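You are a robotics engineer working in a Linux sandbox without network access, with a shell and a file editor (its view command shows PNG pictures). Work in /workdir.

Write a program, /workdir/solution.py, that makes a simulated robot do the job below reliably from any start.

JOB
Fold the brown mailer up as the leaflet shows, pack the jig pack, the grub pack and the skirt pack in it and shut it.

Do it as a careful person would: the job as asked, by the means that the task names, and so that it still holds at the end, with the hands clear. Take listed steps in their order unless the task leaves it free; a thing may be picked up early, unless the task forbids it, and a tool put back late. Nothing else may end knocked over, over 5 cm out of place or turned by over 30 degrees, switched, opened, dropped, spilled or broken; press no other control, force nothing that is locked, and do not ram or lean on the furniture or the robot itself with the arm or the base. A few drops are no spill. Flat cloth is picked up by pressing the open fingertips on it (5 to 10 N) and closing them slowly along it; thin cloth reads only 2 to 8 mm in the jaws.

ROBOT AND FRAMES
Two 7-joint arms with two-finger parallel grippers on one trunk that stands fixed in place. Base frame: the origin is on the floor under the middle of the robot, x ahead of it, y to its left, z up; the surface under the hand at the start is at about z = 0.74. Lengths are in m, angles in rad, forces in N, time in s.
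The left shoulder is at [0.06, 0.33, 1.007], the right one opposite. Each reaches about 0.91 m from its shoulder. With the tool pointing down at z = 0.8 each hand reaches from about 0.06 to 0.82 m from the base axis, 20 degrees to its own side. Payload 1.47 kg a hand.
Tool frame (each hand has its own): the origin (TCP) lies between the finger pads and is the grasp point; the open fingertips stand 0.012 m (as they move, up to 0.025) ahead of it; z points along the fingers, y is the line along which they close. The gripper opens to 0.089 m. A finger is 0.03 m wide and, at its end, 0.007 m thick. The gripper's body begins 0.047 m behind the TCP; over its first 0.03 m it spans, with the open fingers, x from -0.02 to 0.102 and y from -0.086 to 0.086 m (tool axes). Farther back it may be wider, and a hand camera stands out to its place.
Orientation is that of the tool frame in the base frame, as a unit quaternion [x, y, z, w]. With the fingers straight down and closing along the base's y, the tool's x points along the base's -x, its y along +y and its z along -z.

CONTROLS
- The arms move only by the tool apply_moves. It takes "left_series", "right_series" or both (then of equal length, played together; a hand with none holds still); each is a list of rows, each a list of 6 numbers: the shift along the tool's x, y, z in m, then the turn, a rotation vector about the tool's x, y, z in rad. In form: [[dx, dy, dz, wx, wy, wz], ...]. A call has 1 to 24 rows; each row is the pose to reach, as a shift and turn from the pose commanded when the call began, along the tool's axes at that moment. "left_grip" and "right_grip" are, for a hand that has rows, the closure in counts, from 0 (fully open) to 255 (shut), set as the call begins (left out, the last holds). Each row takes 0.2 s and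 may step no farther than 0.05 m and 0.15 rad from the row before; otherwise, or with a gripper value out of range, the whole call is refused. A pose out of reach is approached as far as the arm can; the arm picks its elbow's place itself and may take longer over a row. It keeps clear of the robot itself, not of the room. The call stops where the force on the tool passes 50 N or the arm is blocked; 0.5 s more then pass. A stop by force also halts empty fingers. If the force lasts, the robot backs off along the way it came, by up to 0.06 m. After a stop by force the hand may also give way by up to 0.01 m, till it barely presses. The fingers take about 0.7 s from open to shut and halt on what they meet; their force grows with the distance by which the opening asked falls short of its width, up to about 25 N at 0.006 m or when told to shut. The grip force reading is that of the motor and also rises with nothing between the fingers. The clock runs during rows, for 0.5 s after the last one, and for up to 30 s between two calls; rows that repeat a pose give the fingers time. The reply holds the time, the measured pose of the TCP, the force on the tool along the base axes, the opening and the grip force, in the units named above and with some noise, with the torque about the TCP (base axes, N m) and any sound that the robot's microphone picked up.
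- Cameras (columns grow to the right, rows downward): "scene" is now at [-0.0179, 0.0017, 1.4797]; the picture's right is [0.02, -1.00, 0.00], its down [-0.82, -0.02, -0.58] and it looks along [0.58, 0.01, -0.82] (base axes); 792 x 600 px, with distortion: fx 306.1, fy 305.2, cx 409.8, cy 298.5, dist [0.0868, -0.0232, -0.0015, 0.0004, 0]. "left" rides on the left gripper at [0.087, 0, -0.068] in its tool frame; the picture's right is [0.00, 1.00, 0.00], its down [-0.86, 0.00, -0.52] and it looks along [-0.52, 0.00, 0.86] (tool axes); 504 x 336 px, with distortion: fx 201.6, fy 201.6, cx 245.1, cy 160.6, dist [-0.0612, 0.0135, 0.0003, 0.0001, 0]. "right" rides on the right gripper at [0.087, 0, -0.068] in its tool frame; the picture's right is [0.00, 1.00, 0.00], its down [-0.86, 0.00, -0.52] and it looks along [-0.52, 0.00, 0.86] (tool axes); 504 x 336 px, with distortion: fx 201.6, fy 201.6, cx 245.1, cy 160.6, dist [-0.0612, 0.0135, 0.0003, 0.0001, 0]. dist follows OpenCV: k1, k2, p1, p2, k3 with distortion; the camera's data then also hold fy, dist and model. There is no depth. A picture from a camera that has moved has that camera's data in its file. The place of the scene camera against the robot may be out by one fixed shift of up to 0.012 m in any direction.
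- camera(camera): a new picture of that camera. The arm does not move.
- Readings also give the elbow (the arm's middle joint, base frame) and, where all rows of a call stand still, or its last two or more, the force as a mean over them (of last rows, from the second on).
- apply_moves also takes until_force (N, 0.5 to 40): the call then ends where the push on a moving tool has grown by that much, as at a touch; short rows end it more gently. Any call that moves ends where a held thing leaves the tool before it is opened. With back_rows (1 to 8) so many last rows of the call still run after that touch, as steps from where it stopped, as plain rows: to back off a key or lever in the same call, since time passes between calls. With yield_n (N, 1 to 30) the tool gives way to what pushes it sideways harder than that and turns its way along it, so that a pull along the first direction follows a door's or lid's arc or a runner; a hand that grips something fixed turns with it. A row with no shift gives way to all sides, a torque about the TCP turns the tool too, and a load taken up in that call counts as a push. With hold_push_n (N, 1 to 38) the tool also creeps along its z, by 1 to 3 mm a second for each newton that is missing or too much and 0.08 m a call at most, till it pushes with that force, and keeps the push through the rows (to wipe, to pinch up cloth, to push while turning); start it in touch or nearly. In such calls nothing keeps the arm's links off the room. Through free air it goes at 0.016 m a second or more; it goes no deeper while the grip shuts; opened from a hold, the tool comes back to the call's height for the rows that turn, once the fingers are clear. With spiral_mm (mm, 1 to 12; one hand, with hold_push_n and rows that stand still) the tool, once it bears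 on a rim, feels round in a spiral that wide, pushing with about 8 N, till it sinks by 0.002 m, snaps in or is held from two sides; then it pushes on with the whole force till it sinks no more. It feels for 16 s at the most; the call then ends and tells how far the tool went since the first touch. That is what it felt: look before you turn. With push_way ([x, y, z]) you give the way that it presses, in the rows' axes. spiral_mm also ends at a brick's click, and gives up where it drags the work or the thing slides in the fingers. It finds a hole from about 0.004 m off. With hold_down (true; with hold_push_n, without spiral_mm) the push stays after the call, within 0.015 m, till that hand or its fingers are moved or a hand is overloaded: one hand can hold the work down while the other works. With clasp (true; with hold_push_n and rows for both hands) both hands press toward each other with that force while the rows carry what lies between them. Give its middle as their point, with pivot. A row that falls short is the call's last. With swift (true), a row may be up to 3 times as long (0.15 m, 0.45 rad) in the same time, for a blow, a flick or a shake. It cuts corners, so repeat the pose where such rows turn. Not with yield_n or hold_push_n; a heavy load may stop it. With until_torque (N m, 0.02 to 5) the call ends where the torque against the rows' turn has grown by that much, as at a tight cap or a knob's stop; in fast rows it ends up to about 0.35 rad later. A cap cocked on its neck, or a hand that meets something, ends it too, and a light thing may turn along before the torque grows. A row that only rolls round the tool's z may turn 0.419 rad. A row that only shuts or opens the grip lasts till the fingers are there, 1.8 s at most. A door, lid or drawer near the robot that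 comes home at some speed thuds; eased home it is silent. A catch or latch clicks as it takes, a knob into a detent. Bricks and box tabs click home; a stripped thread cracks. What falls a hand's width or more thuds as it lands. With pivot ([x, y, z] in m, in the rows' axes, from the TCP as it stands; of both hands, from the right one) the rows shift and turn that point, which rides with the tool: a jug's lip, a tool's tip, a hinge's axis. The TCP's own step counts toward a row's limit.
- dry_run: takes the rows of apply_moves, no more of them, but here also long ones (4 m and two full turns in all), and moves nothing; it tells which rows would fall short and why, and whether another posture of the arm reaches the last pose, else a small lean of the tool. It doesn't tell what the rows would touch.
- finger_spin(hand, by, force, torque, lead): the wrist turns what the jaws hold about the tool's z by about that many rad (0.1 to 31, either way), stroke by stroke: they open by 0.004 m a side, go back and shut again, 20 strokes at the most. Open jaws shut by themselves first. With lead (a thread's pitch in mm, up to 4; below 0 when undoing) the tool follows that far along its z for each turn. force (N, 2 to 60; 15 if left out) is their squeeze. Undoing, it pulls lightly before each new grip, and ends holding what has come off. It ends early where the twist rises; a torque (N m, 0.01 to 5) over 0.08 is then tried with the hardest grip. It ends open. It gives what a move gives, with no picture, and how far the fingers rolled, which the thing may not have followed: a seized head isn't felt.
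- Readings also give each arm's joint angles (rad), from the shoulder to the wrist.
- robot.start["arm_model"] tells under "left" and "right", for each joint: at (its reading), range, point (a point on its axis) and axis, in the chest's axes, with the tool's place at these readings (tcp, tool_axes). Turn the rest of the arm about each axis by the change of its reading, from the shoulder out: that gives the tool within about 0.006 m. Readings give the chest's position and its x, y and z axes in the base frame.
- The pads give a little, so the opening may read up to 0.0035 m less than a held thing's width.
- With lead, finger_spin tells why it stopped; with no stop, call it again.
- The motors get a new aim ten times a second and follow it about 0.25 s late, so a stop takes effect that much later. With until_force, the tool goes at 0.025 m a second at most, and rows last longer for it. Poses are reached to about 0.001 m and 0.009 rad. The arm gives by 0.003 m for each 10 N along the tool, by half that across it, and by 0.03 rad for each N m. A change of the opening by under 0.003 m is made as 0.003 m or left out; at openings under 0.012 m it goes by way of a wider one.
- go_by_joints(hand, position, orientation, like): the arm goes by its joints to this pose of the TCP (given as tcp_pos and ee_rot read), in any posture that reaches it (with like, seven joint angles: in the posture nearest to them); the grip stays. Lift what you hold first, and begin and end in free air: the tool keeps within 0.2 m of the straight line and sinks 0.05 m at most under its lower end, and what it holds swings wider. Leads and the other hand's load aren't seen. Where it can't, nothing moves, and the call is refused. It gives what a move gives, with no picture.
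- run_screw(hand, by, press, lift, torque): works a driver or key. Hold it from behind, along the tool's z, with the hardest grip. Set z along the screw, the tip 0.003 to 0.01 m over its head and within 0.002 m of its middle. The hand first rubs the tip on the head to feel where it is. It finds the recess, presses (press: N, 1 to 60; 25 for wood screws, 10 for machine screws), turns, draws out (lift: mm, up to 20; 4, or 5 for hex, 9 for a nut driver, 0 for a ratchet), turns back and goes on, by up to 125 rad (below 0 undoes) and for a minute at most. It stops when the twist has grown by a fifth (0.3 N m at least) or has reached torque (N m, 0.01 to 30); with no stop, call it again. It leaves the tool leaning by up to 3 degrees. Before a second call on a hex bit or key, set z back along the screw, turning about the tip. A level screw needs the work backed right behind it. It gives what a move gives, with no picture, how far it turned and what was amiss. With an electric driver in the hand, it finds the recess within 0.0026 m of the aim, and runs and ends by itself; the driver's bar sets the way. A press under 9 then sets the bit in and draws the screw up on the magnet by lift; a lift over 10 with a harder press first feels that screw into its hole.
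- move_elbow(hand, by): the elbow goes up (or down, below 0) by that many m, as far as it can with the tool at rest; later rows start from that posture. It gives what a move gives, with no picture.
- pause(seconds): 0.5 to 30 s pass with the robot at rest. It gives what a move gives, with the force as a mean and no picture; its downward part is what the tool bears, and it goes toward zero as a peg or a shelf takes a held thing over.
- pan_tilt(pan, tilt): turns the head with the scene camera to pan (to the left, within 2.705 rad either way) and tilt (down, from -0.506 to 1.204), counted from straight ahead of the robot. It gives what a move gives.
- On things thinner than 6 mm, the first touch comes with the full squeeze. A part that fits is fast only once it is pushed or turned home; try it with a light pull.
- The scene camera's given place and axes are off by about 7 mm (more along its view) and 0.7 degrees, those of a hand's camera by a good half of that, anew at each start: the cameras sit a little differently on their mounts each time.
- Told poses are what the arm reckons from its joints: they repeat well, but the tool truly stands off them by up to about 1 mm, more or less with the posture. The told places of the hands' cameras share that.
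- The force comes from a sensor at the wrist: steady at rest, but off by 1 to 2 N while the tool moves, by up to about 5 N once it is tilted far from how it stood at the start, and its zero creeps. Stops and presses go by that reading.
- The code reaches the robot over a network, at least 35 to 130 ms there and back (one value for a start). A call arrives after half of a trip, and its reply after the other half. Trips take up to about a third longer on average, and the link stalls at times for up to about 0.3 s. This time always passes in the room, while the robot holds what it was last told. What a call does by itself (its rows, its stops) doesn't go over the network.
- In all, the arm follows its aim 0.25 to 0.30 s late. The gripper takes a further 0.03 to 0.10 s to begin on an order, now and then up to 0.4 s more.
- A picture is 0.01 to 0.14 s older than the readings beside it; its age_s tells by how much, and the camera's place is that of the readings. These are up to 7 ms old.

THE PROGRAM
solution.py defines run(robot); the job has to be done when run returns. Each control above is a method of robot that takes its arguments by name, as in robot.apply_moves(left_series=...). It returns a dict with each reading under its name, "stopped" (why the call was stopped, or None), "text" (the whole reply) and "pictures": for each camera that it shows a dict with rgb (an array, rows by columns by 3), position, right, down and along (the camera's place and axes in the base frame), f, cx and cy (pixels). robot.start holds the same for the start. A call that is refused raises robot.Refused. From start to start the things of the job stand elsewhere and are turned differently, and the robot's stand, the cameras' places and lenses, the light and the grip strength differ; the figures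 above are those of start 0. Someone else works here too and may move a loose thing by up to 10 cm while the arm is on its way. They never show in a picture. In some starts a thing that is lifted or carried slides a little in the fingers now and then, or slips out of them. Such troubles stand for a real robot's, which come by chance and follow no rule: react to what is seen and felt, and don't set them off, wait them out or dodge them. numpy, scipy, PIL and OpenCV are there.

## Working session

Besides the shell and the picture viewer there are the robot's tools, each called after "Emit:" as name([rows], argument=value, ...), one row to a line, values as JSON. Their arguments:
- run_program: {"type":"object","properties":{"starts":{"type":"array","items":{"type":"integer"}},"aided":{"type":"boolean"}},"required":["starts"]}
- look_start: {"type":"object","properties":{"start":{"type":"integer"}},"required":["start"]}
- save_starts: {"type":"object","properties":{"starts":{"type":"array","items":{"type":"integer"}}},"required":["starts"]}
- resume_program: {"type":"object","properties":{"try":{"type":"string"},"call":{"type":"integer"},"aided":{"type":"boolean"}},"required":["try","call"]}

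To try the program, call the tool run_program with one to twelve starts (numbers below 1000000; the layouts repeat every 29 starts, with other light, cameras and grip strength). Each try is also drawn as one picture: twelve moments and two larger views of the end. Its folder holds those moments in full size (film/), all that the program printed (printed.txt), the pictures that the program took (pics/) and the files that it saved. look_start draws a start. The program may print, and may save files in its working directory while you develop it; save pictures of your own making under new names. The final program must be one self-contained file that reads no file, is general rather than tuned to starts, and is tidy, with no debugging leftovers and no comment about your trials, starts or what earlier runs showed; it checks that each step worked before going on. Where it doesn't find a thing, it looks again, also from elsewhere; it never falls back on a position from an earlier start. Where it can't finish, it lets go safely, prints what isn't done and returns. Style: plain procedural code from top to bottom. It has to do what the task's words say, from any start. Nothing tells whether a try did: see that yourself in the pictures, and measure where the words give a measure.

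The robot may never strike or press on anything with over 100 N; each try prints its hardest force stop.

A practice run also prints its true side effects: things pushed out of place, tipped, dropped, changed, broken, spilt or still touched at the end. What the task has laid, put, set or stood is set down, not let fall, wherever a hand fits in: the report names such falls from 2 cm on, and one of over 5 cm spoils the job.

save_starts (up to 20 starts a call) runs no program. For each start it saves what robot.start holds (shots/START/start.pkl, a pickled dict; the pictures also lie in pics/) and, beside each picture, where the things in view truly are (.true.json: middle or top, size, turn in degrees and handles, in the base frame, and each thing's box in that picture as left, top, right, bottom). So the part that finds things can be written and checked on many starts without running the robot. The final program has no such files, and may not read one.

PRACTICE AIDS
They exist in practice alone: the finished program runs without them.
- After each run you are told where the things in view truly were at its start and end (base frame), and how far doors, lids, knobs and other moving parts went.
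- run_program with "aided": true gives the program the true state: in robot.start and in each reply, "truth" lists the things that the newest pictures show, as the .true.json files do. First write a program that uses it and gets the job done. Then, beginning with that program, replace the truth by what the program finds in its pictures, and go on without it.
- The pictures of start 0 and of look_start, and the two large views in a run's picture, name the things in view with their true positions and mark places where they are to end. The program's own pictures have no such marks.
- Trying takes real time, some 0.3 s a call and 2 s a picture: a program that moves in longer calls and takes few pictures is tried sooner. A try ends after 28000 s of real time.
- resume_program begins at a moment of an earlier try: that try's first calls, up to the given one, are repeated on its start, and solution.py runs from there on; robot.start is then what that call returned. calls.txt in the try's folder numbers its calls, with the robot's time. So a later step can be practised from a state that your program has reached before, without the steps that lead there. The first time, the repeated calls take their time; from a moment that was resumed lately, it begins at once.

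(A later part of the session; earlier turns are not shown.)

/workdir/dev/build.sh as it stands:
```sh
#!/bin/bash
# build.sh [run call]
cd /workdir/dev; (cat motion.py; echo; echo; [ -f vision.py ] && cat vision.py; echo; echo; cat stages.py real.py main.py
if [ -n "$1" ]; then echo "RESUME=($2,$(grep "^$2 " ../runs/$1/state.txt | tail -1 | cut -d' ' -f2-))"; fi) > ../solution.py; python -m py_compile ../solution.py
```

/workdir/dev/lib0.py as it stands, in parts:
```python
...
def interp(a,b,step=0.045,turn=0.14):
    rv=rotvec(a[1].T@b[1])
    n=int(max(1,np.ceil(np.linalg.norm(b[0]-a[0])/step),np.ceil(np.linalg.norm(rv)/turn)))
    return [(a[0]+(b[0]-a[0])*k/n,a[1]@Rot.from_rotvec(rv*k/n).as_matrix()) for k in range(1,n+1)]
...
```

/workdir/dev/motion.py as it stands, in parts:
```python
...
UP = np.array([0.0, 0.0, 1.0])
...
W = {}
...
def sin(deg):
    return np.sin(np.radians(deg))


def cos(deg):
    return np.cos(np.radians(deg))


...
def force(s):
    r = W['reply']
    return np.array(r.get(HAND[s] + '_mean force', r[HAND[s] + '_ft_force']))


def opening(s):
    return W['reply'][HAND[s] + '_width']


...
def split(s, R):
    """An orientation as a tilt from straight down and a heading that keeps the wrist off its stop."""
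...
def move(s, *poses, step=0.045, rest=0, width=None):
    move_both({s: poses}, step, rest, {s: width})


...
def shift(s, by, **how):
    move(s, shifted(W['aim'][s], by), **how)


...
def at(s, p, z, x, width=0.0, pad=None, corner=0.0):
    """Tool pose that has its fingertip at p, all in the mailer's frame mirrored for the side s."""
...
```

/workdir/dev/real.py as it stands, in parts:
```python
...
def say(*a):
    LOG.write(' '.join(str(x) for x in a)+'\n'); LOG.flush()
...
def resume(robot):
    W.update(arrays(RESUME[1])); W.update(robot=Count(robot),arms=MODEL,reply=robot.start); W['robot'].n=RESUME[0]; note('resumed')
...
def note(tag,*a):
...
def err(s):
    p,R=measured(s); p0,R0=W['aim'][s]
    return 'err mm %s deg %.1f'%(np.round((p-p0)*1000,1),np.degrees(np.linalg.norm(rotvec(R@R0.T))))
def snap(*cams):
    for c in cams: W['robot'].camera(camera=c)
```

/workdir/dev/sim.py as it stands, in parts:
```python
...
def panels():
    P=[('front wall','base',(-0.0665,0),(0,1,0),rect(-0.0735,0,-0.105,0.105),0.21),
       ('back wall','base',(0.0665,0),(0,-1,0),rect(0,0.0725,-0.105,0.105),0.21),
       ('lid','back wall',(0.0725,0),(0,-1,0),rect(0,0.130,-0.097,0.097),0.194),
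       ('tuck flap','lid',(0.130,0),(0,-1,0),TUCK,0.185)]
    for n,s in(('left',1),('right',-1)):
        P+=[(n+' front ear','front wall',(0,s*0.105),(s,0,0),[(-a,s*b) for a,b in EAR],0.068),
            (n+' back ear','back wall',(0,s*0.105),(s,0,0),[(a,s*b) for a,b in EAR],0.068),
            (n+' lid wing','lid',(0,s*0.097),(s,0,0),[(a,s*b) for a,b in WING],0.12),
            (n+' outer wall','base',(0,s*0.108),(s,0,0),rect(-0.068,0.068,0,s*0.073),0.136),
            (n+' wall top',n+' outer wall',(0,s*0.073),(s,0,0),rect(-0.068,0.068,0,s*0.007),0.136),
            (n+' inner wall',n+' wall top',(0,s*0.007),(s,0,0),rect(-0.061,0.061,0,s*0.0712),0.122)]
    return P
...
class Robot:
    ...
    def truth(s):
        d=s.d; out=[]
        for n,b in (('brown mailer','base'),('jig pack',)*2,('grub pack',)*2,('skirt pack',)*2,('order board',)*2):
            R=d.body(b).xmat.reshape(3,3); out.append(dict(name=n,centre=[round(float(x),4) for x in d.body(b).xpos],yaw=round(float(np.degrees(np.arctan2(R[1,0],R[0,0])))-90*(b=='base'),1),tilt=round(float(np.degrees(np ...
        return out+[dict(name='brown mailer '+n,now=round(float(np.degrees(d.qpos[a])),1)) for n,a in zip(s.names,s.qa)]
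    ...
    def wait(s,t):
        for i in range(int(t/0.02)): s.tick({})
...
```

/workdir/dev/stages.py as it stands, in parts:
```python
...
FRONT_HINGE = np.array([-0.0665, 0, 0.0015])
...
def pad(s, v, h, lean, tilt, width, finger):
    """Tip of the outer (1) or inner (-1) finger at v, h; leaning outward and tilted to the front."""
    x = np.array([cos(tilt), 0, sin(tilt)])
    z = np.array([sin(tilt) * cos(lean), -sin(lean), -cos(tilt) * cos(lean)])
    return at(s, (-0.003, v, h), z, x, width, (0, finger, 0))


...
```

```bash
cd /workdir; cut -c1-200 runs/033_start9/log.txt; cat > dev/sheet.py <<'E'
import sys,glob,cv2,numpy as np
fs=[f for a in sys.argv[3:] for f in sorted(glob.glob(a))]; cols=int(sys.argv[1]); sc=float(sys.argv[2])
F=[cv2.resize(cv2.imread(f),(int(504*sc),int(336*sc)),interpolation=cv2.INTER_AREA) for f in fs]
F=[np.clip((x/255.)**0.7*255,0,255).astype(np.uint8) for x in F]
for x,f in zip(F,fs): cv2.putText(x,f.split('/')[-1][:-4],(3,14),0,0.45,(0,255,255))
F+=[F[0]*0]*(-len(F)%cols)
cv2.imwrite('/tmp/s.png',np.vstack([np.hstack(F[i:i+cols]) for i in range(0,len(F),cols)]))
E
python dev/sheet.py 3 0.9 'runs/033_start9/pics/*.png'
```

```text
249.6 #127 resumed brow(0.499, 0.25, 0.742, 0.0, 0) jig (0.682, -0.175, 0.76, -85.0, 0) RIW=4 FW=90 LFE=92 RWT=4 RLW=1 ROW=87 LBE=85 RFE=91 RBE=89 BW=78
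251.2 #128 roll 5 [-0.2 -1.   0.3] err mm [ 0.3 -0.1  0.2] deg 0.2 0.0698 0.1 RWT=6 ROW=90 RBE=90
252.8 #130 roll 20 [-0.2 -1.9  3.2] err mm [0.4 0.  2. ] deg 0.2 0.071 0.6 brow(0.499, 0.251, 0.741, 0.0, 0) RIW=11 RWT=13
254.4 #132 roll 40 [-0.6 -2.2  4. ] err mm [0.7 0.2 1.3] deg 0.3 0.0718 0.8 RWT=20 RIW=12
255.9 #134 roll 60 [ 0.5 -1.5  5. ] err mm [0.7 0.6 2.5] deg 0.4 0.0725 1.6 RWT=28 RBE=92
257.5 #136 roll 90 [ 0.3 -1.3  6.5] err mm [0.8 0.7 3.1] deg 0.5 0.0737 2.3 RWT=40 RIW=10 RBE=93
real 40 s
```

View /tmp/s.png

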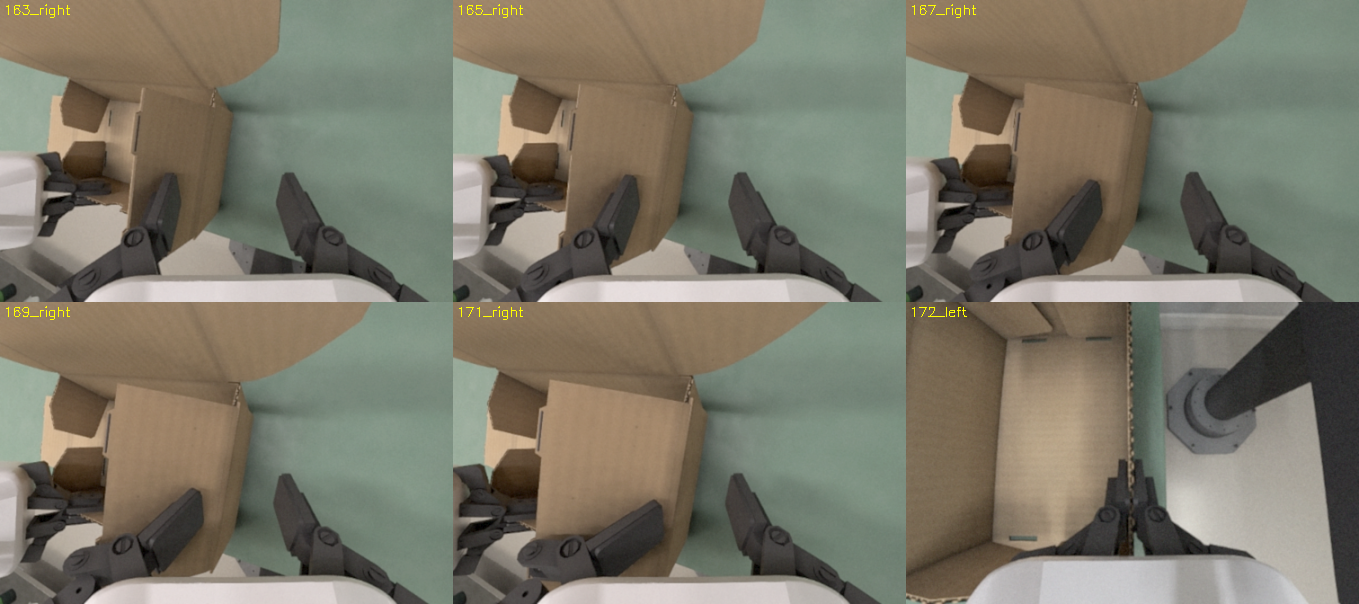

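```bash
cd /workdir/dev; cat > main.py <<'E'
def main(robot):
    resume(robot); s=-1
    def inner(v, h, lean, width=0.07):
        return pad(s, v, h, lean, 28, width, -1)
    def rolling(top, bend, r, lean, width=0.07):
        a = top + bend
        v = 0.108 - 0.007 * sin(top) - r * sin(a) + 0.0015 * cos(a) + 0.004 * max(0, cos(a))
        h = 0.0745 + 0.007 * cos(top) + r * cos(a) + 0.005 * sin(a)
        return inner(v, h, lean, width)
    def nn(*a): note(*a, force(s), err(s), opening(s), W['reply']['right_grasp_force'])
    for top, bend, r, lean in ((0, 0, 0.04, 45), (20, 14, 0.035, 58), (40, 16, 0.035, 50), (60, 16, 0.035, 40), (75, 16, 0.035, 30), (90, 16, 0.035, 22)):
        move(s, rolling(top, bend, r, lean), step=0.008, rest=2)
        nn('roll', top); snap('right')
    for a, lean in ((30, 12), (45, 4), (60, 0), (75, 0), (90, 0)):
        r = 0.036
        v, h = 0.101 - r * cos(a) - 0.0015 * sin(a), 0.0745 - r * sin(a) + 0.005 * cos(a)
        w = (0.1105 - v) / cos(lean) + np.interp(a, [50, 78, 90], [0.004, 0.0, -0.004])
        move(s, inner(v + 0.002 * (a == 90), h, lean, w), width=w, step=0.006, rest=2)
        nn('down', a); snap('right')
    move(s, W['aim'][s], width=0, rest=2); nn('squeezed')
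    for k in range(3):
        shift(s, -0.004 * UP, step=0.004, rest=2)
        nn('pull')
    snap('right','left')
    move(s, W['aim'][s], width=0.03, rest=2)
    nn('opened')
E
./build.sh 031_start9 127
```

```text
(no output)
```

Emit:
resume_program(try="031_start9", call=127, aided=true)

```text
start 9: the program ran to its end; ended at 275 s after 30 calls; force stops 0; side effects: lure box front is still touched; lure box right inner is still touched; picture: runs/034_start9/film.png
truly, at the start (base frame, m): brown mailer middle [0.573, 0.24, 0.741], turned -78.0 degrees; jig pack middle [0.682, -0.175, 0.76], turned -175.0 degrees; brown mailer inside top [0.577, 0.241, 0.743], turned -78.0 degrees; grub pack middle [0.694, -0.254, 0.76], turned -172.0 degrees; skirt pack middle [0.705, -0.334, 0.76], turned -168.0 degrees; brown mailer front wall middle [0.472, 0.219, 0.741], turned to 0.0 degrees (shut 90.0, open 0.0); brown mailer left front ear middle [0.446, 0.352, 0.741], turned to -0.0 degrees (shut 90.0, open 0.0); brown mailer right front ear middle [0.501, 0.087, 0.741], turned to -0.0 degrees (shut 90.0, open 0.0); brown mailer left outer wall middle [0.543, 0.382, 0.741], turned to 0.0 degrees (shut 90.0, open 0.0); brown mailer right outer wall middle [0.602, 0.098, 0.741], turned to 0.0 degrees (shut 90.0, open 0.0); brown mailer left wall top middle [0.535, 0.421, 0.741], turned to 0.0 degrees (shut 90.0, open 0.0); brown mailer back wall middle [0.674, 0.261, 0.741], turned to -0.0 degrees (shut 90.0, open 0.0); brown mailer right wall top middle [0.61, 0.059, 0.741], turned to 0.0 degrees (shut 90.0, open 0.0); brown mailer left inner wall middle [0.527, 0.46, 0.741], turned to 0.0 degrees (shut 90.0, open 0.0); brown mailer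 left back ear middle [0.645, 0.393, 0.741], turned to 0.0 degrees (shut 90.0, open 0.0); brown mailer right inner wall middle [0.618, 0.021, 0.741], turned to 0.0 degrees (shut 90.0, open 0.0)
truly, at the end (base frame, m): brown mailer middle [0.499, 0.249, 0.742], turned -90.0 degrees; jig pack middle [0.682, -0.175, 0.76], turned -175.0 degrees; brown mailer inside top [0.503, 0.249, 0.743], turned -90.0 degrees; grub pack middle [0.694, -0.254, 0.76], turned -172.0 degrees; skirt pack middle [0.705, -0.334, 0.76], turned -168.0 degrees; brown mailer right wall top middle [0.498, 0.143, 0.817], turned to 52.5 degrees (shut 90.0, open 0.0); brown mailer right inner wall middle [0.498, 0.156, 0.784], turned to 111.0 degrees (shut 90.0, open 0.0); brown mailer right outer wall middle [0.498, 0.14, 0.778], turned to 89.5 degrees (shut 90.0, open 0.0); brown mailer right front ear middle [0.462, 0.144, 0.777], turned to 89.6 degrees (shut 90.0, open 0.0); brown mailer right back ear middle [0.539, 0.144, 0.78], turned to 89.5 degrees (shut 90.0, open 0.0); brown mailer front wall middle [0.432, 0.249, 0.778], turned to 90.0 degrees (shut 90.0, open 0.0); brown mailer left front ear middle [0.462, 0.353, 0.777], turned to 91.6 degrees (shut 90.0, open 0.0); brown mailer left back ear middle [0.54, 0.357, 0.78], turned to 84.6 degrees (shut 90.0, open 0.0); brown mailer right lid wing middle [0.582, 0.124, 0.879], turned to 1.0 degrees (shut 90.0, open 0.0); brown mailer left outer wall middle [0.499, 0.394, 0.742], turned to 0.2 degrees (shut 90.0, open 0.0); brown mailer back wall middle [0.57, 0.249, 0.778], turned to 82.8 degrees (shut 90.0, open 0.0)
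truly, parts that move: brown mailer front wall turns from 90 (shut) to 0 (open) degrees: 0 at the start, 0 to 90 on the way, 90 at the end; brown mailer left front ear turns from 90 (shut) to 0 (open) degrees: -0 at the start, -0 to 91.7 on the way, 91.6 at the end; brown mailer right front ear turns from 90 (shut) to 0 (open) degrees: -0 at the start, -0 to 90.7 on the way, 89.6 at the end; brown mailer left outer wall turns from 90 (shut) to 0 (open) degrees: 0 at the start, 0 to 0.4 on the way, 0.2 at the end; brown mailer right outer wall turns from 90 (shut) to 0 (open) degrees: 0 at the start, 0 to 90.4 on the way, 89.5 at the end; brown mailer left wall top turns from 90 (shut) to 0 (open) degrees: 0 at the start, 0 to 0.7 on the way, 0.7 at the end; brown mailer back wall turns from 90 (shut) to 0 (open) degrees: -0 at the start, -0 to 82.8 on the way, 82.8 at the end; brown mailer right wall top turns from 90 (shut) to 0 (open) degrees: 0 at the start, 0 to 63.6 on the way, 52.5 at the end
```

```bash
cd /workdir; cut -c1-200 runs/034_start9/log.txt; python dev/sheet.py 5 0.6 'runs/034_start9/pics/*.png'
```

```text
249.6 #127 resumed brow(0.499, 0.25, 0.742, 0.0, 0) jig (0.682, -0.175, 0.76, -85.0, 0) RIW=4 FW=90 LFE=92 RWT=4 RLW=1 ROW=87 LBE=85 RFE=91 RBE=89 BW=78
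251.8 #128 roll 0 [-0.4 -0.7  0.5] err mm [ 0.3 -0.1  0.2] deg 0.2 0.0698 0.1 brow(0.499, 0.251, 0.741, 0.0, 0)
253.6 #130 roll 20 [-0.1 -2.6  2.5] err mm [ 0.8 -0.7  0.3] deg 0.2 0.0706 0.9 brow(0.499, 0.251, 0.742, 0.0, 0) RWT=17 RIW=13 ROW=90 RBE=91
255.1 #132 roll 40 [-0.1 -3.2  2.2] err mm [ 0.4 -1.4  0.8] deg 0.4 0.0706 0.8 brow(0.499, 0.251, 0.741, 0.0, 0) RWT=39 RBE=93
256.5 #134 roll 60 [-0.  -2.5  2.9] err mm [ 0.1 -0.3  1.4] deg 0.5 0.071 0.6 RWT=61 RBE=97
258.0 #136 roll 75 [-0.4 -1.7  5.5] err mm [-0.1  1.   2.5] deg 0.6 0.0714 1.2 RWT=64 RIW=28
259.2 #138 roll 90 [ 0.1 -1.3  6.3] err mm [0.2 1.6 2.9] deg 0.7 0.0718 2.1 RWT=54 RIW=58 RBE=96
260.9 #140 down 30 [-0.3 -0.1  3.2] err mm [-0.5  0.8  0.4] deg 0.6 0.0468 1.1 brow(0.499, 0.25, 0.741, 0.0, 0) RWT=51 RIW=74 ROW=89 RBE=91 BW=79
262.1 #142 down 45 [-0.4  0.9  5. ] err mm [0.7 0.9 2.6] deg 0.5 0.0402 1.0 RWT=49 RIW=87 RBE=89
   NOTE #144 stopped in row 3 (right hand) : the held thing left the tool; the commanded pose is now the measured one
264.7 #145 down 60 [-0.4  2.5  5.4] err mm [0.7 1.2 3.8] deg 0.5 0.0316 1.1 brow(0.499, 0.249, 0.741, 0.0, 0) RWT=46 RIW=101 BW=80
266.0 #147 down 75 [-0.6  3.6  9.9] err mm [0.7 2.  7. ] deg 0.8 0.0265 12.2 RWT=45 RIW=109
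267.4 #149 down 90 [-0.3  7.2 10.2] err mm [0.3 3.7 7. ] deg 0.8 0.0211 23.3 brow(0.499, 0.248, 0.741, 0.0, 0) RWT=47 RIW=115 BW=81
269.2 #151 squeezed [-0.9  3.6  8.5] err mm [0.5 1.  4.9] deg 0.6 0.0156 22.3 RWT=53 RIW=117 RFE=90 BW=82
270.6 #152 pull [-1.5 -1.3 11.9] err mm [ 0.8 -0.1  7.4] deg 0.4 0.0094 24.1 brow(0.499, 0.249, 0.742, 0.0, 0) RWT=57 RIW=122 ROW=90
272.0 #153 pull [-3.  -3.  16.8] err mm [ 0.8 -0.2 11.2] deg 0.4 0.0094 24.1 RWT=59 RIW=121 BW=82
273.4 #154 pull [-4.6 -4.8 22.8] err mm [ 0.8 -0.1 15.1] deg 0.5 0.0094 24.3 
275.4 #157 opened [-0.8  0.8  1.4] err mm [ 1.1 -0.1 15.2] deg 0.4 0.0304 0.8 brow(0.499, 0.249, 0.741, 0.0, 0) RWT=52 RIW=111 ROW=90
real 104 s
```

View /tmp/s.png

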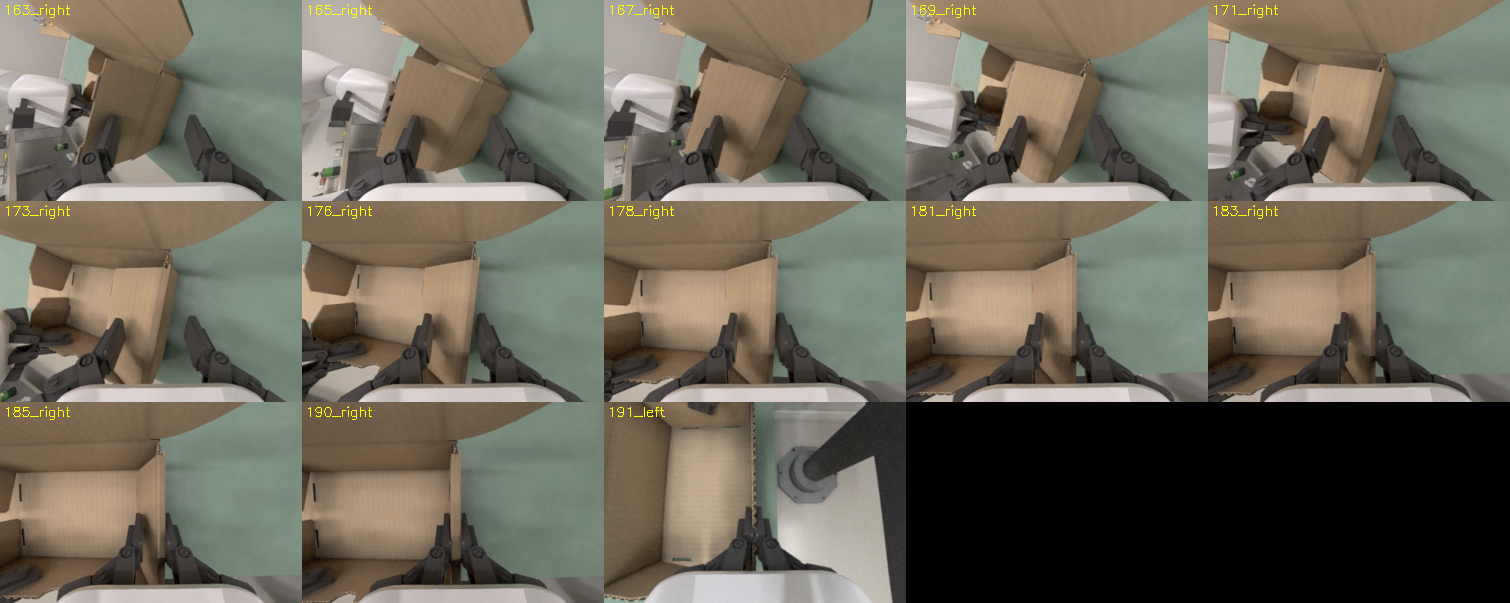

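```bash
cd /workdir/dev; cat > main.py <<'E'
def main(robot):
    resume(robot); s=-1
    def tipat(v, h, lean):
        return pad(s, v, h, lean, 28, 0.0, -1)
    def rolling(top, bend, r, lean):
        a = top + bend
        v = 0.108 - 0.007 * sin(top) - r * sin(a) + 0.0015 * cos(a) + 0.005 * max(0, cos(a))
        h = 0.0745 + 0.007 * cos(top) + r * cos(a) + 0.007 * sin(a)
        return tipat(v, h, lean)
    def nn(*a): note(*a, force(s), err(s), opening(s), W['reply']['right_grasp_force'])
    move(s,pad(s,0.113,0.11,55,28,0.07,-1))
    move(s,tipat(0.118,0.105,55),width=0,rest=2); nn('closed')
    for top, bend, r, lean in ((20, 12, 0.02, 50), (45, 14, 0.018, 40), (60, 14, 0.018, 30), (72, 16, 0.018, 20), (84, 18, 0.018, 15), (96, 20, 0.018, 10), (96, 32, 0.018, 10)):
        move(s, rolling(top, bend, r, lean), step=0.008, rest=2)
        nn('roll', top); snap('right')
    for k in range(3):
        move(s, tipat(0.1005,0.076-0.004*k,10), step=0.008, rest=2); nn('press'); snap('right')
    say(W['reply']['text'] if 'right_tcp_pos' in W['reply'] else '')
E
./build.sh 031_start9 127
```

```text
(no output)
```

Emit:
resume_program(try="031_start9", call=127, aided=true)

```text
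start 9: the program ran to its end; ended at 267 s after 22 calls; force stops 0; side effects: lure box front is still touched; lure box right inner is still touched; picture: runs/035_start9/film.png
truly, at the start (base frame, m): brown mailer middle [0.573, 0.24, 0.741], turned -78.0 degrees; jig pack middle [0.682, -0.175, 0.76], turned -175.0 degrees; brown mailer inside top [0.577, 0.241, 0.743], turned -78.0 degrees; grub pack middle [0.694, -0.254, 0.76], turned -172.0 degrees; skirt pack middle [0.705, -0.334, 0.76], turned -168.0 degrees; brown mailer front wall middle [0.472, 0.219, 0.741], turned to 0.0 degrees (shut 90.0, open 0.0); brown mailer left front ear middle [0.446, 0.352, 0.741], turned to -0.0 degrees (shut 90.0, open 0.0); brown mailer right front ear middle [0.501, 0.087, 0.741], turned to -0.0 degrees (shut 90.0, open 0.0); brown mailer left outer wall middle [0.543, 0.382, 0.741], turned to 0.0 degrees (shut 90.0, open 0.0); brown mailer right outer wall middle [0.602, 0.098, 0.741], turned to 0.0 degrees (shut 90.0, open 0.0); brown mailer left wall top middle [0.535, 0.421, 0.741], turned to 0.0 degrees (shut 90.0, open 0.0); brown mailer back wall middle [0.674, 0.261, 0.741], turned to -0.0 degrees (shut 90.0, open 0.0); brown mailer right wall top middle [0.61, 0.059, 0.741], turned to 0.0 degrees (shut 90.0, open 0.0); brown mailer left inner wall middle [0.527, 0.46, 0.741], turned to 0.0 degrees (shut 90.0, open 0.0); brown mailer left back ear middle [0.645, 0.393, 0.741], turned to 0.0 degrees (shut 90.0, open 0.0); brown mailer right inner wall middle [0.618, 0.021, 0.741], turned to 0.0 degrees (shut 90.0, open 0.0)
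truly, at the end (base frame, m): brown mailer middle [0.498, 0.247, 0.741], turned -91.0 degrees; jig pack middle [0.682, -0.175, 0.76], turned -175.0 degrees; brown mailer inside top [0.502, 0.247, 0.743], turned -91.0 degrees; brown mailer right wall top middle [0.497, 0.137, 0.816], turned to 59.0 degrees (shut 90.0, open 0.0); brown mailer right inner wall middle [0.497, 0.173, 0.805], turned to 56.4 degrees (shut 90.0, open 0.0); brown mailer front wall middle [0.431, 0.248, 0.778], turned to 89.9 degrees (shut 90.0, open 0.0); brown mailer left front ear middle [0.463, 0.352, 0.777], turned to 91.7 degrees (shut 90.0, open 0.0); brown mailer right outer wall middle [0.497, 0.137, 0.778], turned to 86.2 degrees (shut 90.0, open 0.0); brown mailer right front ear middle [0.461, 0.143, 0.777], turned to 90.7 degrees (shut 90.0, open 0.0); brown mailer right back ear middle [0.54, 0.141, 0.782], turned to 88.7 degrees (shut 90.0, open 0.0); brown mailer right lid wing middle [0.587, 0.122, 0.878], turned to 1.0 degrees (shut 90.0, open 0.0); brown mailer left back ear middle [0.542, 0.355, 0.782], turned to 84.6 degrees (shut 90.0, open 0.0); brown mailer left outer wall middle [0.499, 0.392, 0.742], turned to 0.3 degrees (shut 90.0, open 0.0); brown mailer back wall middle [0.571, 0.247, 0.778], turned to 79.7 degrees (shut 90.0, open 0.0); brown mailer lid middle [0.589, 0.246, 0.877], turned to 0.2 degrees (shut 90.0, open 0.0); brown mailer left wall top middle [0.5, 0.432, 0.742], turned to 0.7 degrees (shut 90.0, open 0.0)
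truly, parts that move: brown mailer front wall turns from 90 (shut) to 0 (open) degrees: 0 at the start, 0 to 90 on the way, 89.9 at the end; brown mailer left front ear turns from 90 (shut) to 0 (open) degrees: -0 at the start, -0 to 91.7 on the way, 91.7 at the end; brown mailer right front ear turns from 90 (shut) to 0 (open) degrees: -0 at the start, -0 to 99 on the way, 90.7 at the end; brown mailer left outer wall turns from 90 (shut) to 0 (open) degrees: 0 at the start, 0 to 0.4 on the way, 0.3 at the end; brown mailer right outer wall turns from 90 (shut) to 0 (open) degrees: 0 at the start, 0 to 90.6 on the way, 86.2 at the end; brown mailer left wall top turns from 90 (shut) to 0 (open) degrees: 0 at the start, 0 to 0.7 on the way, 0.7 at the end; brown mailer back wall turns from 90 (shut) to 0 (open) degrees: -0 at the start, -0 to 79.7 on the way, 79.7 at the end; brown mailer right wall top turns from 90 (shut) to 0 (open) degrees: 0 at the start, 0 to 66.7 on the way, 59 at the end
```

```bash
cd /workdir; cut -c1-200 runs/035_start9/log.txt | head -14; python dev/sheet.py 3 0.9 'runs/035_start9/pics/*[13579]_right.png'; ls runs/035_start9/pics/*.png | wc -l
```

```text
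249.6 #127 resumed brow(0.499, 0.25, 0.742, 0.0, 0) jig (0.682, -0.175, 0.76, -85.0, 0) RIW=4 FW=90 LFE=92 RWT=4 RLW=1 ROW=87 LBE=85 RFE=91 RBE=89 BW=78
253.0 #129 closed [-0.6 -1.   0.3] err mm [-0.4 -0.7 -0.2] deg 0.3 0.0 18.4 RIW=3 RWT=3 ROW=85
254.7 #130 roll 20 [ 0.2 -3.5  1.2] err mm [ 0.7 -1.6  0.2] deg 0.3 0.0 18.2 brow(0.499, 0.252, 0.741, 0.0, 0) RIW=8 RWT=11 ROW=90 RBE=91
256.1 #132 roll 45 [ 0.8 -4.4  3.4] err mm [ 2.1 -2.4  2.1] deg 0.4 0.0 18.8 RIW=12 RWT=33 RFE=92 RBE=93
257.6 #134 roll 60 [-1.1 -4.7  4.8] err mm [ 0.8 -1.3  2.5] deg 0.3 0.0 20.4 RWT=54 RIW=10 RBE=96
259.1 #136 roll 72 [-0.2 -3.6  6.3] err mm [ 1.3 -0.8  4.4] deg 0.3 0.0 20.4 RWT=66 RBE=98
260.3 #138 roll 84 [-1.  -4.7 11.6] err mm [ 1.1 -0.3  7.8] deg 0.5 0.0 19.9 RIW=18 RFE=96 BW=78
261.6 #140 roll 96 [-1.2 -3.5 16.4] err mm [ 1.   0.8 12. ] deg 0.7 0.0 20.2 RWT=64 RIW=30 RFE=98
262.8 #142 roll 96 [-1.  -2.1 18.1] err mm [ 1.2  2.1 13. ] deg 0.8 0.0 18.3 RWT=58 RIW=51 RBE=97
264.5 #144 press [-0.3  6.5  8.3] err mm [-1.1  5.3  7.1] deg 1.0 0.0 18.0 brow(0.498, 0.247, 0.741, -1.0, 0) RWT=62 RIW=45 ROW=86 RFE=91 RBE=88
265.7 #146 press [-1.4  4.  13.2] err mm [-1.1  5.1 10.6] deg 1.0 0.0 18.5 RIW=47
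267.1 #148 press [-3.1  2.9 17.2] err mm [-1.3  5.5 13.2] deg 0.9 0.0 18.2 RWT=59 RIW=56 BW=80
time_s: 267.1
left_tcp_pos: [0.4328, 0.3028, 0.8027]
10
```

```bash
cd /workdir; ls runs/00[2-9]*/pics/*.png runs/01*/pics/*.png runs/02*/pics/*.png 2>/dev/null | awk -F/ '{print $2}' | uniq -c; python - <<'E'
import cv2,glob,numpy as np
fs=sorted(glob.glob('runs/035_start9/pics/*right.png'))
F=[]
for f in (fs[2],fs[3],fs[5],fs[7]):
    im=cv2.imread(f)[50:200,180:360]; im=np.clip((im/255.)**0.7*255,0,255).astype(np.uint8); F.append(cv2.resize(im,None,fx=3.4,fy=3.4,interpolation=cv2.INTER_CUBIC))
cv2.imwrite('/tmp/s.png',np.vstack([np.hstack(F[:2]),np.hstack(F[2:])]))
E
```

```text
      7 002_start1
     16 003_start1
     10 004_start1
     10 005_start1
      7 006_start1
      7 007_start1
      7 008_start1
      7 009_start1
      5 010_start1
      5 011_start1
      7 012_start1
      5 013_start1
      5 014_start1
      3 015_start1
      3 016_start1
      3 017_start1
      1 018_start1
      3 019_start1
      1 020_start1
      1 021_start1
      3 022_start1
      1 023_start1
      3 024_start1
      1 025_start1
      4 026_start1
      4 026_start4
      4 026_start5
      4 027_start1
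      4 027_start14
      4 028_start14
      4 028_start15
      4 029_start5
```

View /tmp/s.png

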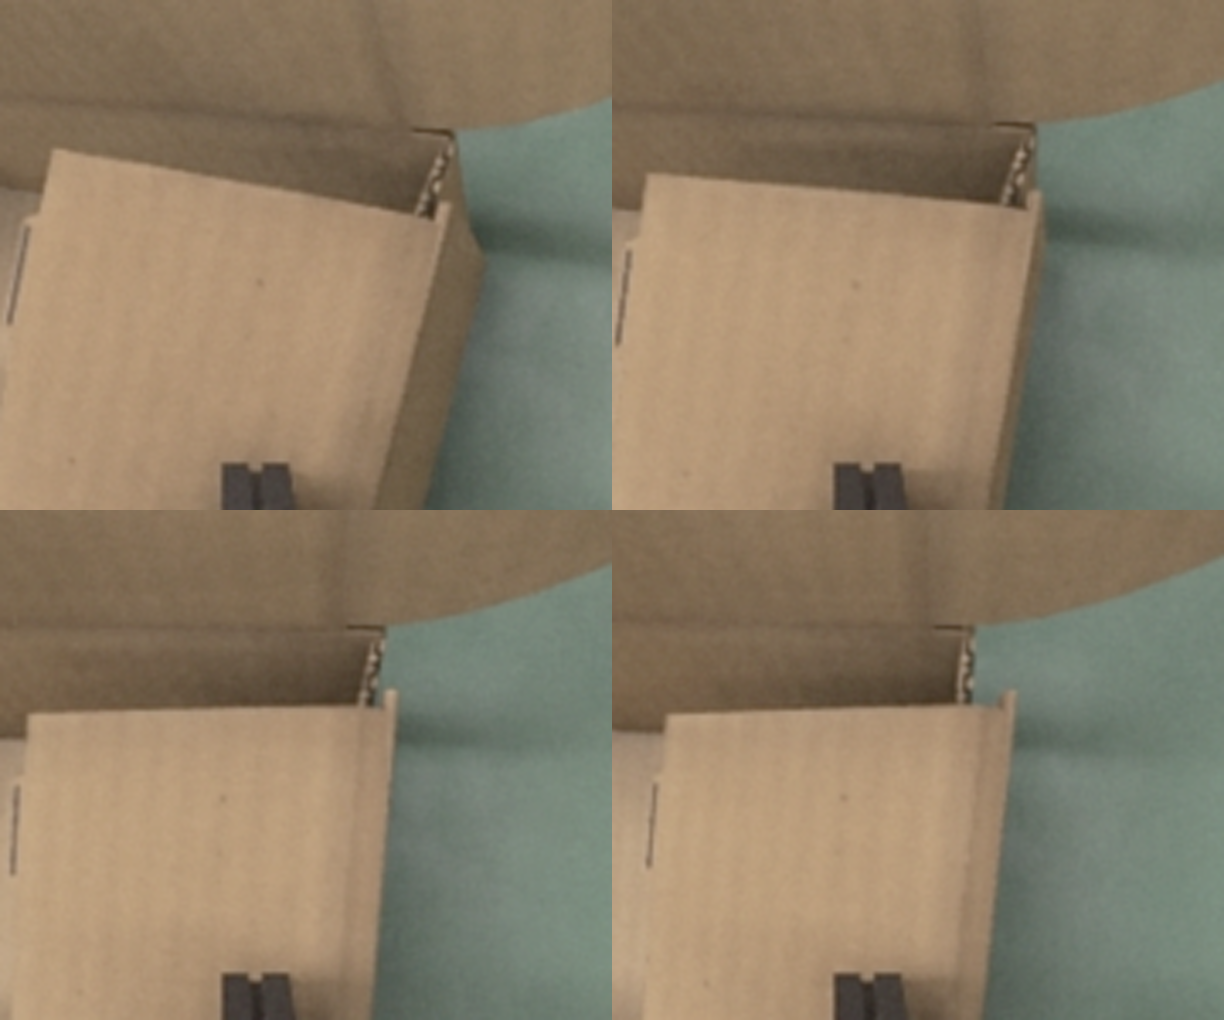

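```bash
cd /workdir/dev; sed -i 's/rect(-0.068,0.068,0,s\*0.007),0.136/rect(-0.061,0.061,0,s*0.007),0.122/' sim.py; cat > main.py <<'E'
def main(robot):
    resume(robot); s=-1
    def push(a, r=0.060):
        lean = np.interp(a, [45, 90, 135], [38, 25, 3])
        radial, out = np.array([-cos(a), 0, sin(a)]), np.array([-sin(a), 0, -cos(a)])
        back = np.array([-sin(lean), 0, cos(lean)])
        p = 0.0735 * radial - np.interp(a, [0, 25], [0.024, 0.0735 - r]) * back if a < 90 - lean else r * radial
        return at(s, FRONT_HINGE + p + 0.0015 * out + (0, 0.07, 0), -back + (0, -0.12, 0), (1, 0, 0), corner=0.015)
    deep=W['aim'][s]
    def fw(): return truth()['front wall']['now']
    def free(tag):
        move(s, *[push(a) for a in range(138, 60, -16)]); note(tag,fw())
        for k in range(3): wait(4); note('rest',fw())
    def back(): move(s, *[push(a) for a in range(74, 139, 16)], deep)
    for k in range(5): wait(5); note('hold144',force(s),fw())
    free('free'); back()
    for k in range(5):
        shift(s,-0.005*UP,step=0.003,rest=2); note('deeper',force(s),force(-s),fw())
        if np.linalg.norm(force(s))>30: break
    wait(4); note('held',force(s),fw()); free('free')
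E
./build.sh 030_start9 34
```

```text
(no output)
```

Emit:
resume_program(try="030_start9", call=34, aided=true)

```text
start 9: the program ran to its end; ended at 136 s after 20 calls; force stops 0; side effects: lure box is still touched; picture: runs/036_start9/film.png
truly, at the start (base frame, m): brown mailer middle [0.573, 0.24, 0.741], turned -78.0 degrees; jig pack middle [0.682, -0.175, 0.76], turned -175.0 degrees; brown mailer inside top [0.577, 0.241, 0.743], turned -78.0 degrees; grub pack middle [0.694, -0.254, 0.76], turned -172.0 degrees; skirt pack middle [0.705, -0.334, 0.76], turned -168.0 degrees; brown mailer front wall middle [0.472, 0.219, 0.741], turned to 0.0 degrees (shut 90.0, open 0.0); brown mailer left front ear middle [0.446, 0.352, 0.741], turned to -0.0 degrees (shut 90.0, open 0.0); brown mailer right front ear middle [0.501, 0.087, 0.741], turned to -0.0 degrees (shut 90.0, open 0.0); brown mailer left outer wall middle [0.543, 0.382, 0.741], turned to 0.0 degrees (shut 90.0, open 0.0); brown mailer right outer wall middle [0.602, 0.098, 0.741], turned to 0.0 degrees (shut 90.0, open 0.0); brown mailer left wall top middle [0.535, 0.421, 0.741], turned to 0.0 degrees (shut 90.0, open 0.0); brown mailer back wall middle [0.674, 0.261, 0.741], turned to -0.0 degrees (shut 90.0, open 0.0); brown mailer right wall top middle [0.61, 0.059, 0.741], turned to 0.0 degrees (shut 90.0, open 0.0); brown mailer left inner wall middle [0.527, 0.46, 0.741], turned to 0.0 degrees (shut 90.0, open 0.0); brown mailer left back ear middle [0.645, 0.393, 0.741], turned to 0.0 degrees (shut 90.0, open 0.0); brown mailer right inner wall middle [0.618, 0.021, 0.741], turned to 0.0 degrees (shut 90.0, open 0.0)
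truly, at the end (base frame, m): brown mailer middle [0.497, 0.193, 0.741], turned -89.0 degrees; jig pack middle [0.682, -0.175, 0.76], turned -175.0 degrees; brown mailer inside top [0.501, 0.193, 0.743], turned -89.0 degrees; grub pack middle [0.694, -0.254, 0.76], turned -172.0 degrees; skirt pack middle [0.705, -0.334, 0.76], turned -168.0 degrees; brown mailer right front ear middle [0.417, 0.063, 0.778], turned to -37.9 degrees (shut 90.0, open 0.0); brown mailer front wall middle [0.434, 0.192, 0.778], turned to 94.6 degrees (shut 90.0, open 0.0); brown mailer back wall middle [0.6, 0.194, 0.741], turned to 0.0 degrees (shut 90.0, open 0.0); brown mailer left outer wall middle [0.495, 0.338, 0.741], turned to 0.0 degrees (shut 90.0, open 0.0); brown mailer left back ear middle [0.597, 0.329, 0.742], turned to 0.0 degrees (shut 90.0, open 0.0); brown mailer right outer wall middle [0.5, 0.048, 0.742], turned to 0.0 degrees (shut 90.0, open 0.0); brown mailer left front ear middle [0.413, 0.32, 0.778], turned to -38.5 degrees (shut 90.0, open 0.0); brown mailer right back ear middle [0.601, 0.059, 0.742], turned to 0.1 degrees (shut 90.0, open 0.0); brown mailer left wall top middle [0.494, 0.378, 0.742], turned to 0.2 degrees (shut 90.0, open 0.0); brown mailer right wall top middle [0.5, 0.008, 0.742], turned to 0.1 degrees (shut 90.0, open 0.0); brown mailer lid middle [0.702, 0.196, 0.741], turned to -0.0 degrees (shut 90.0, open 0.0)
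truly, parts that move: brown mailer front wall turns from 90 (shut) to 0 (open) degrees: 0 at the start, 0 to 159 on the way, 94.6 at the end; brown mailer left front ear turns from 90 (shut) to 0 (open) degrees: -0 at the start, -70.7 to -0 on the way, -38.5 at the end; brown mailer right front ear turns from 90 (shut) to 0 (open) degrees: -0 at the start, -69.3 to -0 on the way, -37.9 at the end; brown mailer left outer wall turns from 90 (shut) to 0 (open) degrees: 0 at the start, 0 to 0 on the way, 0 at the end; brown mailer right outer wall turns from 90 (shut) to 0 (open) degrees: 0 at the start, 0 to 0.1 on the way, 0 at the end; brown mailer left wall top turns from 90 (shut) to 0 (open) degrees: 0 at the start, 0 to 0.2 on the way, 0.2 at the end; brown mailer back wall turns from 90 (shut) to 0 (open) degrees: -0 at the start, -0 to 0.1 on the way, 0 at the end; brown mailer right wall top turns from 90 (shut) to 0 (open) degrees: 0 at the start, 0 to 0.1 on the way, 0.1 at the end
```

```bash
cd /workdir; cut -c1-200 runs/036_start9/log.txt
```

```text
 64.2 #34 resumed brow(0.497, 0.192, 0.741, 1.0, 0) jig (0.682, -0.175, 0.76, -85.0, 0) grub(0.694, -0.254, 0.76, -82.0, 0) skir(0.705, -0.334, 0.76, -78.0, 0) FW=144 RFE=-19 LFE=-19
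 69.8 #35 hold144 [-1.9 -0.8 10.7] 144.5 RFE=-22 LFE=-22
 75.3 #36 hold144 [-1.7 -0.5 10.1] 144.6 
 80.9 #37 hold144 [-1.7 -0.4 10. ] 144.6 
 86.4 #38 hold144 [-1.7 -0.4  9.9] 144.6 
 92.0 #39 hold144 [-1.7 -0.4  9.9] 144.6 
 93.7 #40 free 86.3 RFE=-10 FW=86 LFE=-10
 98.2 #41 rest 86.2 
102.8 #42 rest 86.2 
107.3 #43 rest 86.2 
110.5 #45 deeper [-1.8 -3.  14.4] [ 0.4  0.1 12.2] 147.4 FW=147 RFE=-28 LFE=-28
111.9 #46 deeper [-2.1 -4.2 17.1] [ 0.4  0.1 12.1] 150.8 FW=151 RFE=-41 LFE=-41
113.3 #47 deeper [ 0.2 -2.3 16.2] [ 0.7  0.1 11.9] 155.8 FW=156 RFE=-60 LFE=-60
114.7 #48 deeper [-3.4 -6.1 23.4] [ 2.   0.  11.2] 156.6 brow(0.497, 0.193, 0.741, 1.0, 0) RFE=-62 LFE=-62
116.1 #49 deeper [-4.2 -8.1 28.2] [ 5.2 -0.5  9.7] 158.8 RFE=-69 FW=159 LFE=-70
120.7 #50 held [-4.1 -7.9 28.1] 159.0 LFE=-71
122.4 #51 free 94.6 RFE=-38 FW=95 LFE=-38
127.0 #52 rest 94.6 
131.5 #53 rest 94.6 
136.2 #54 rest 94.6 
real 304 s
```

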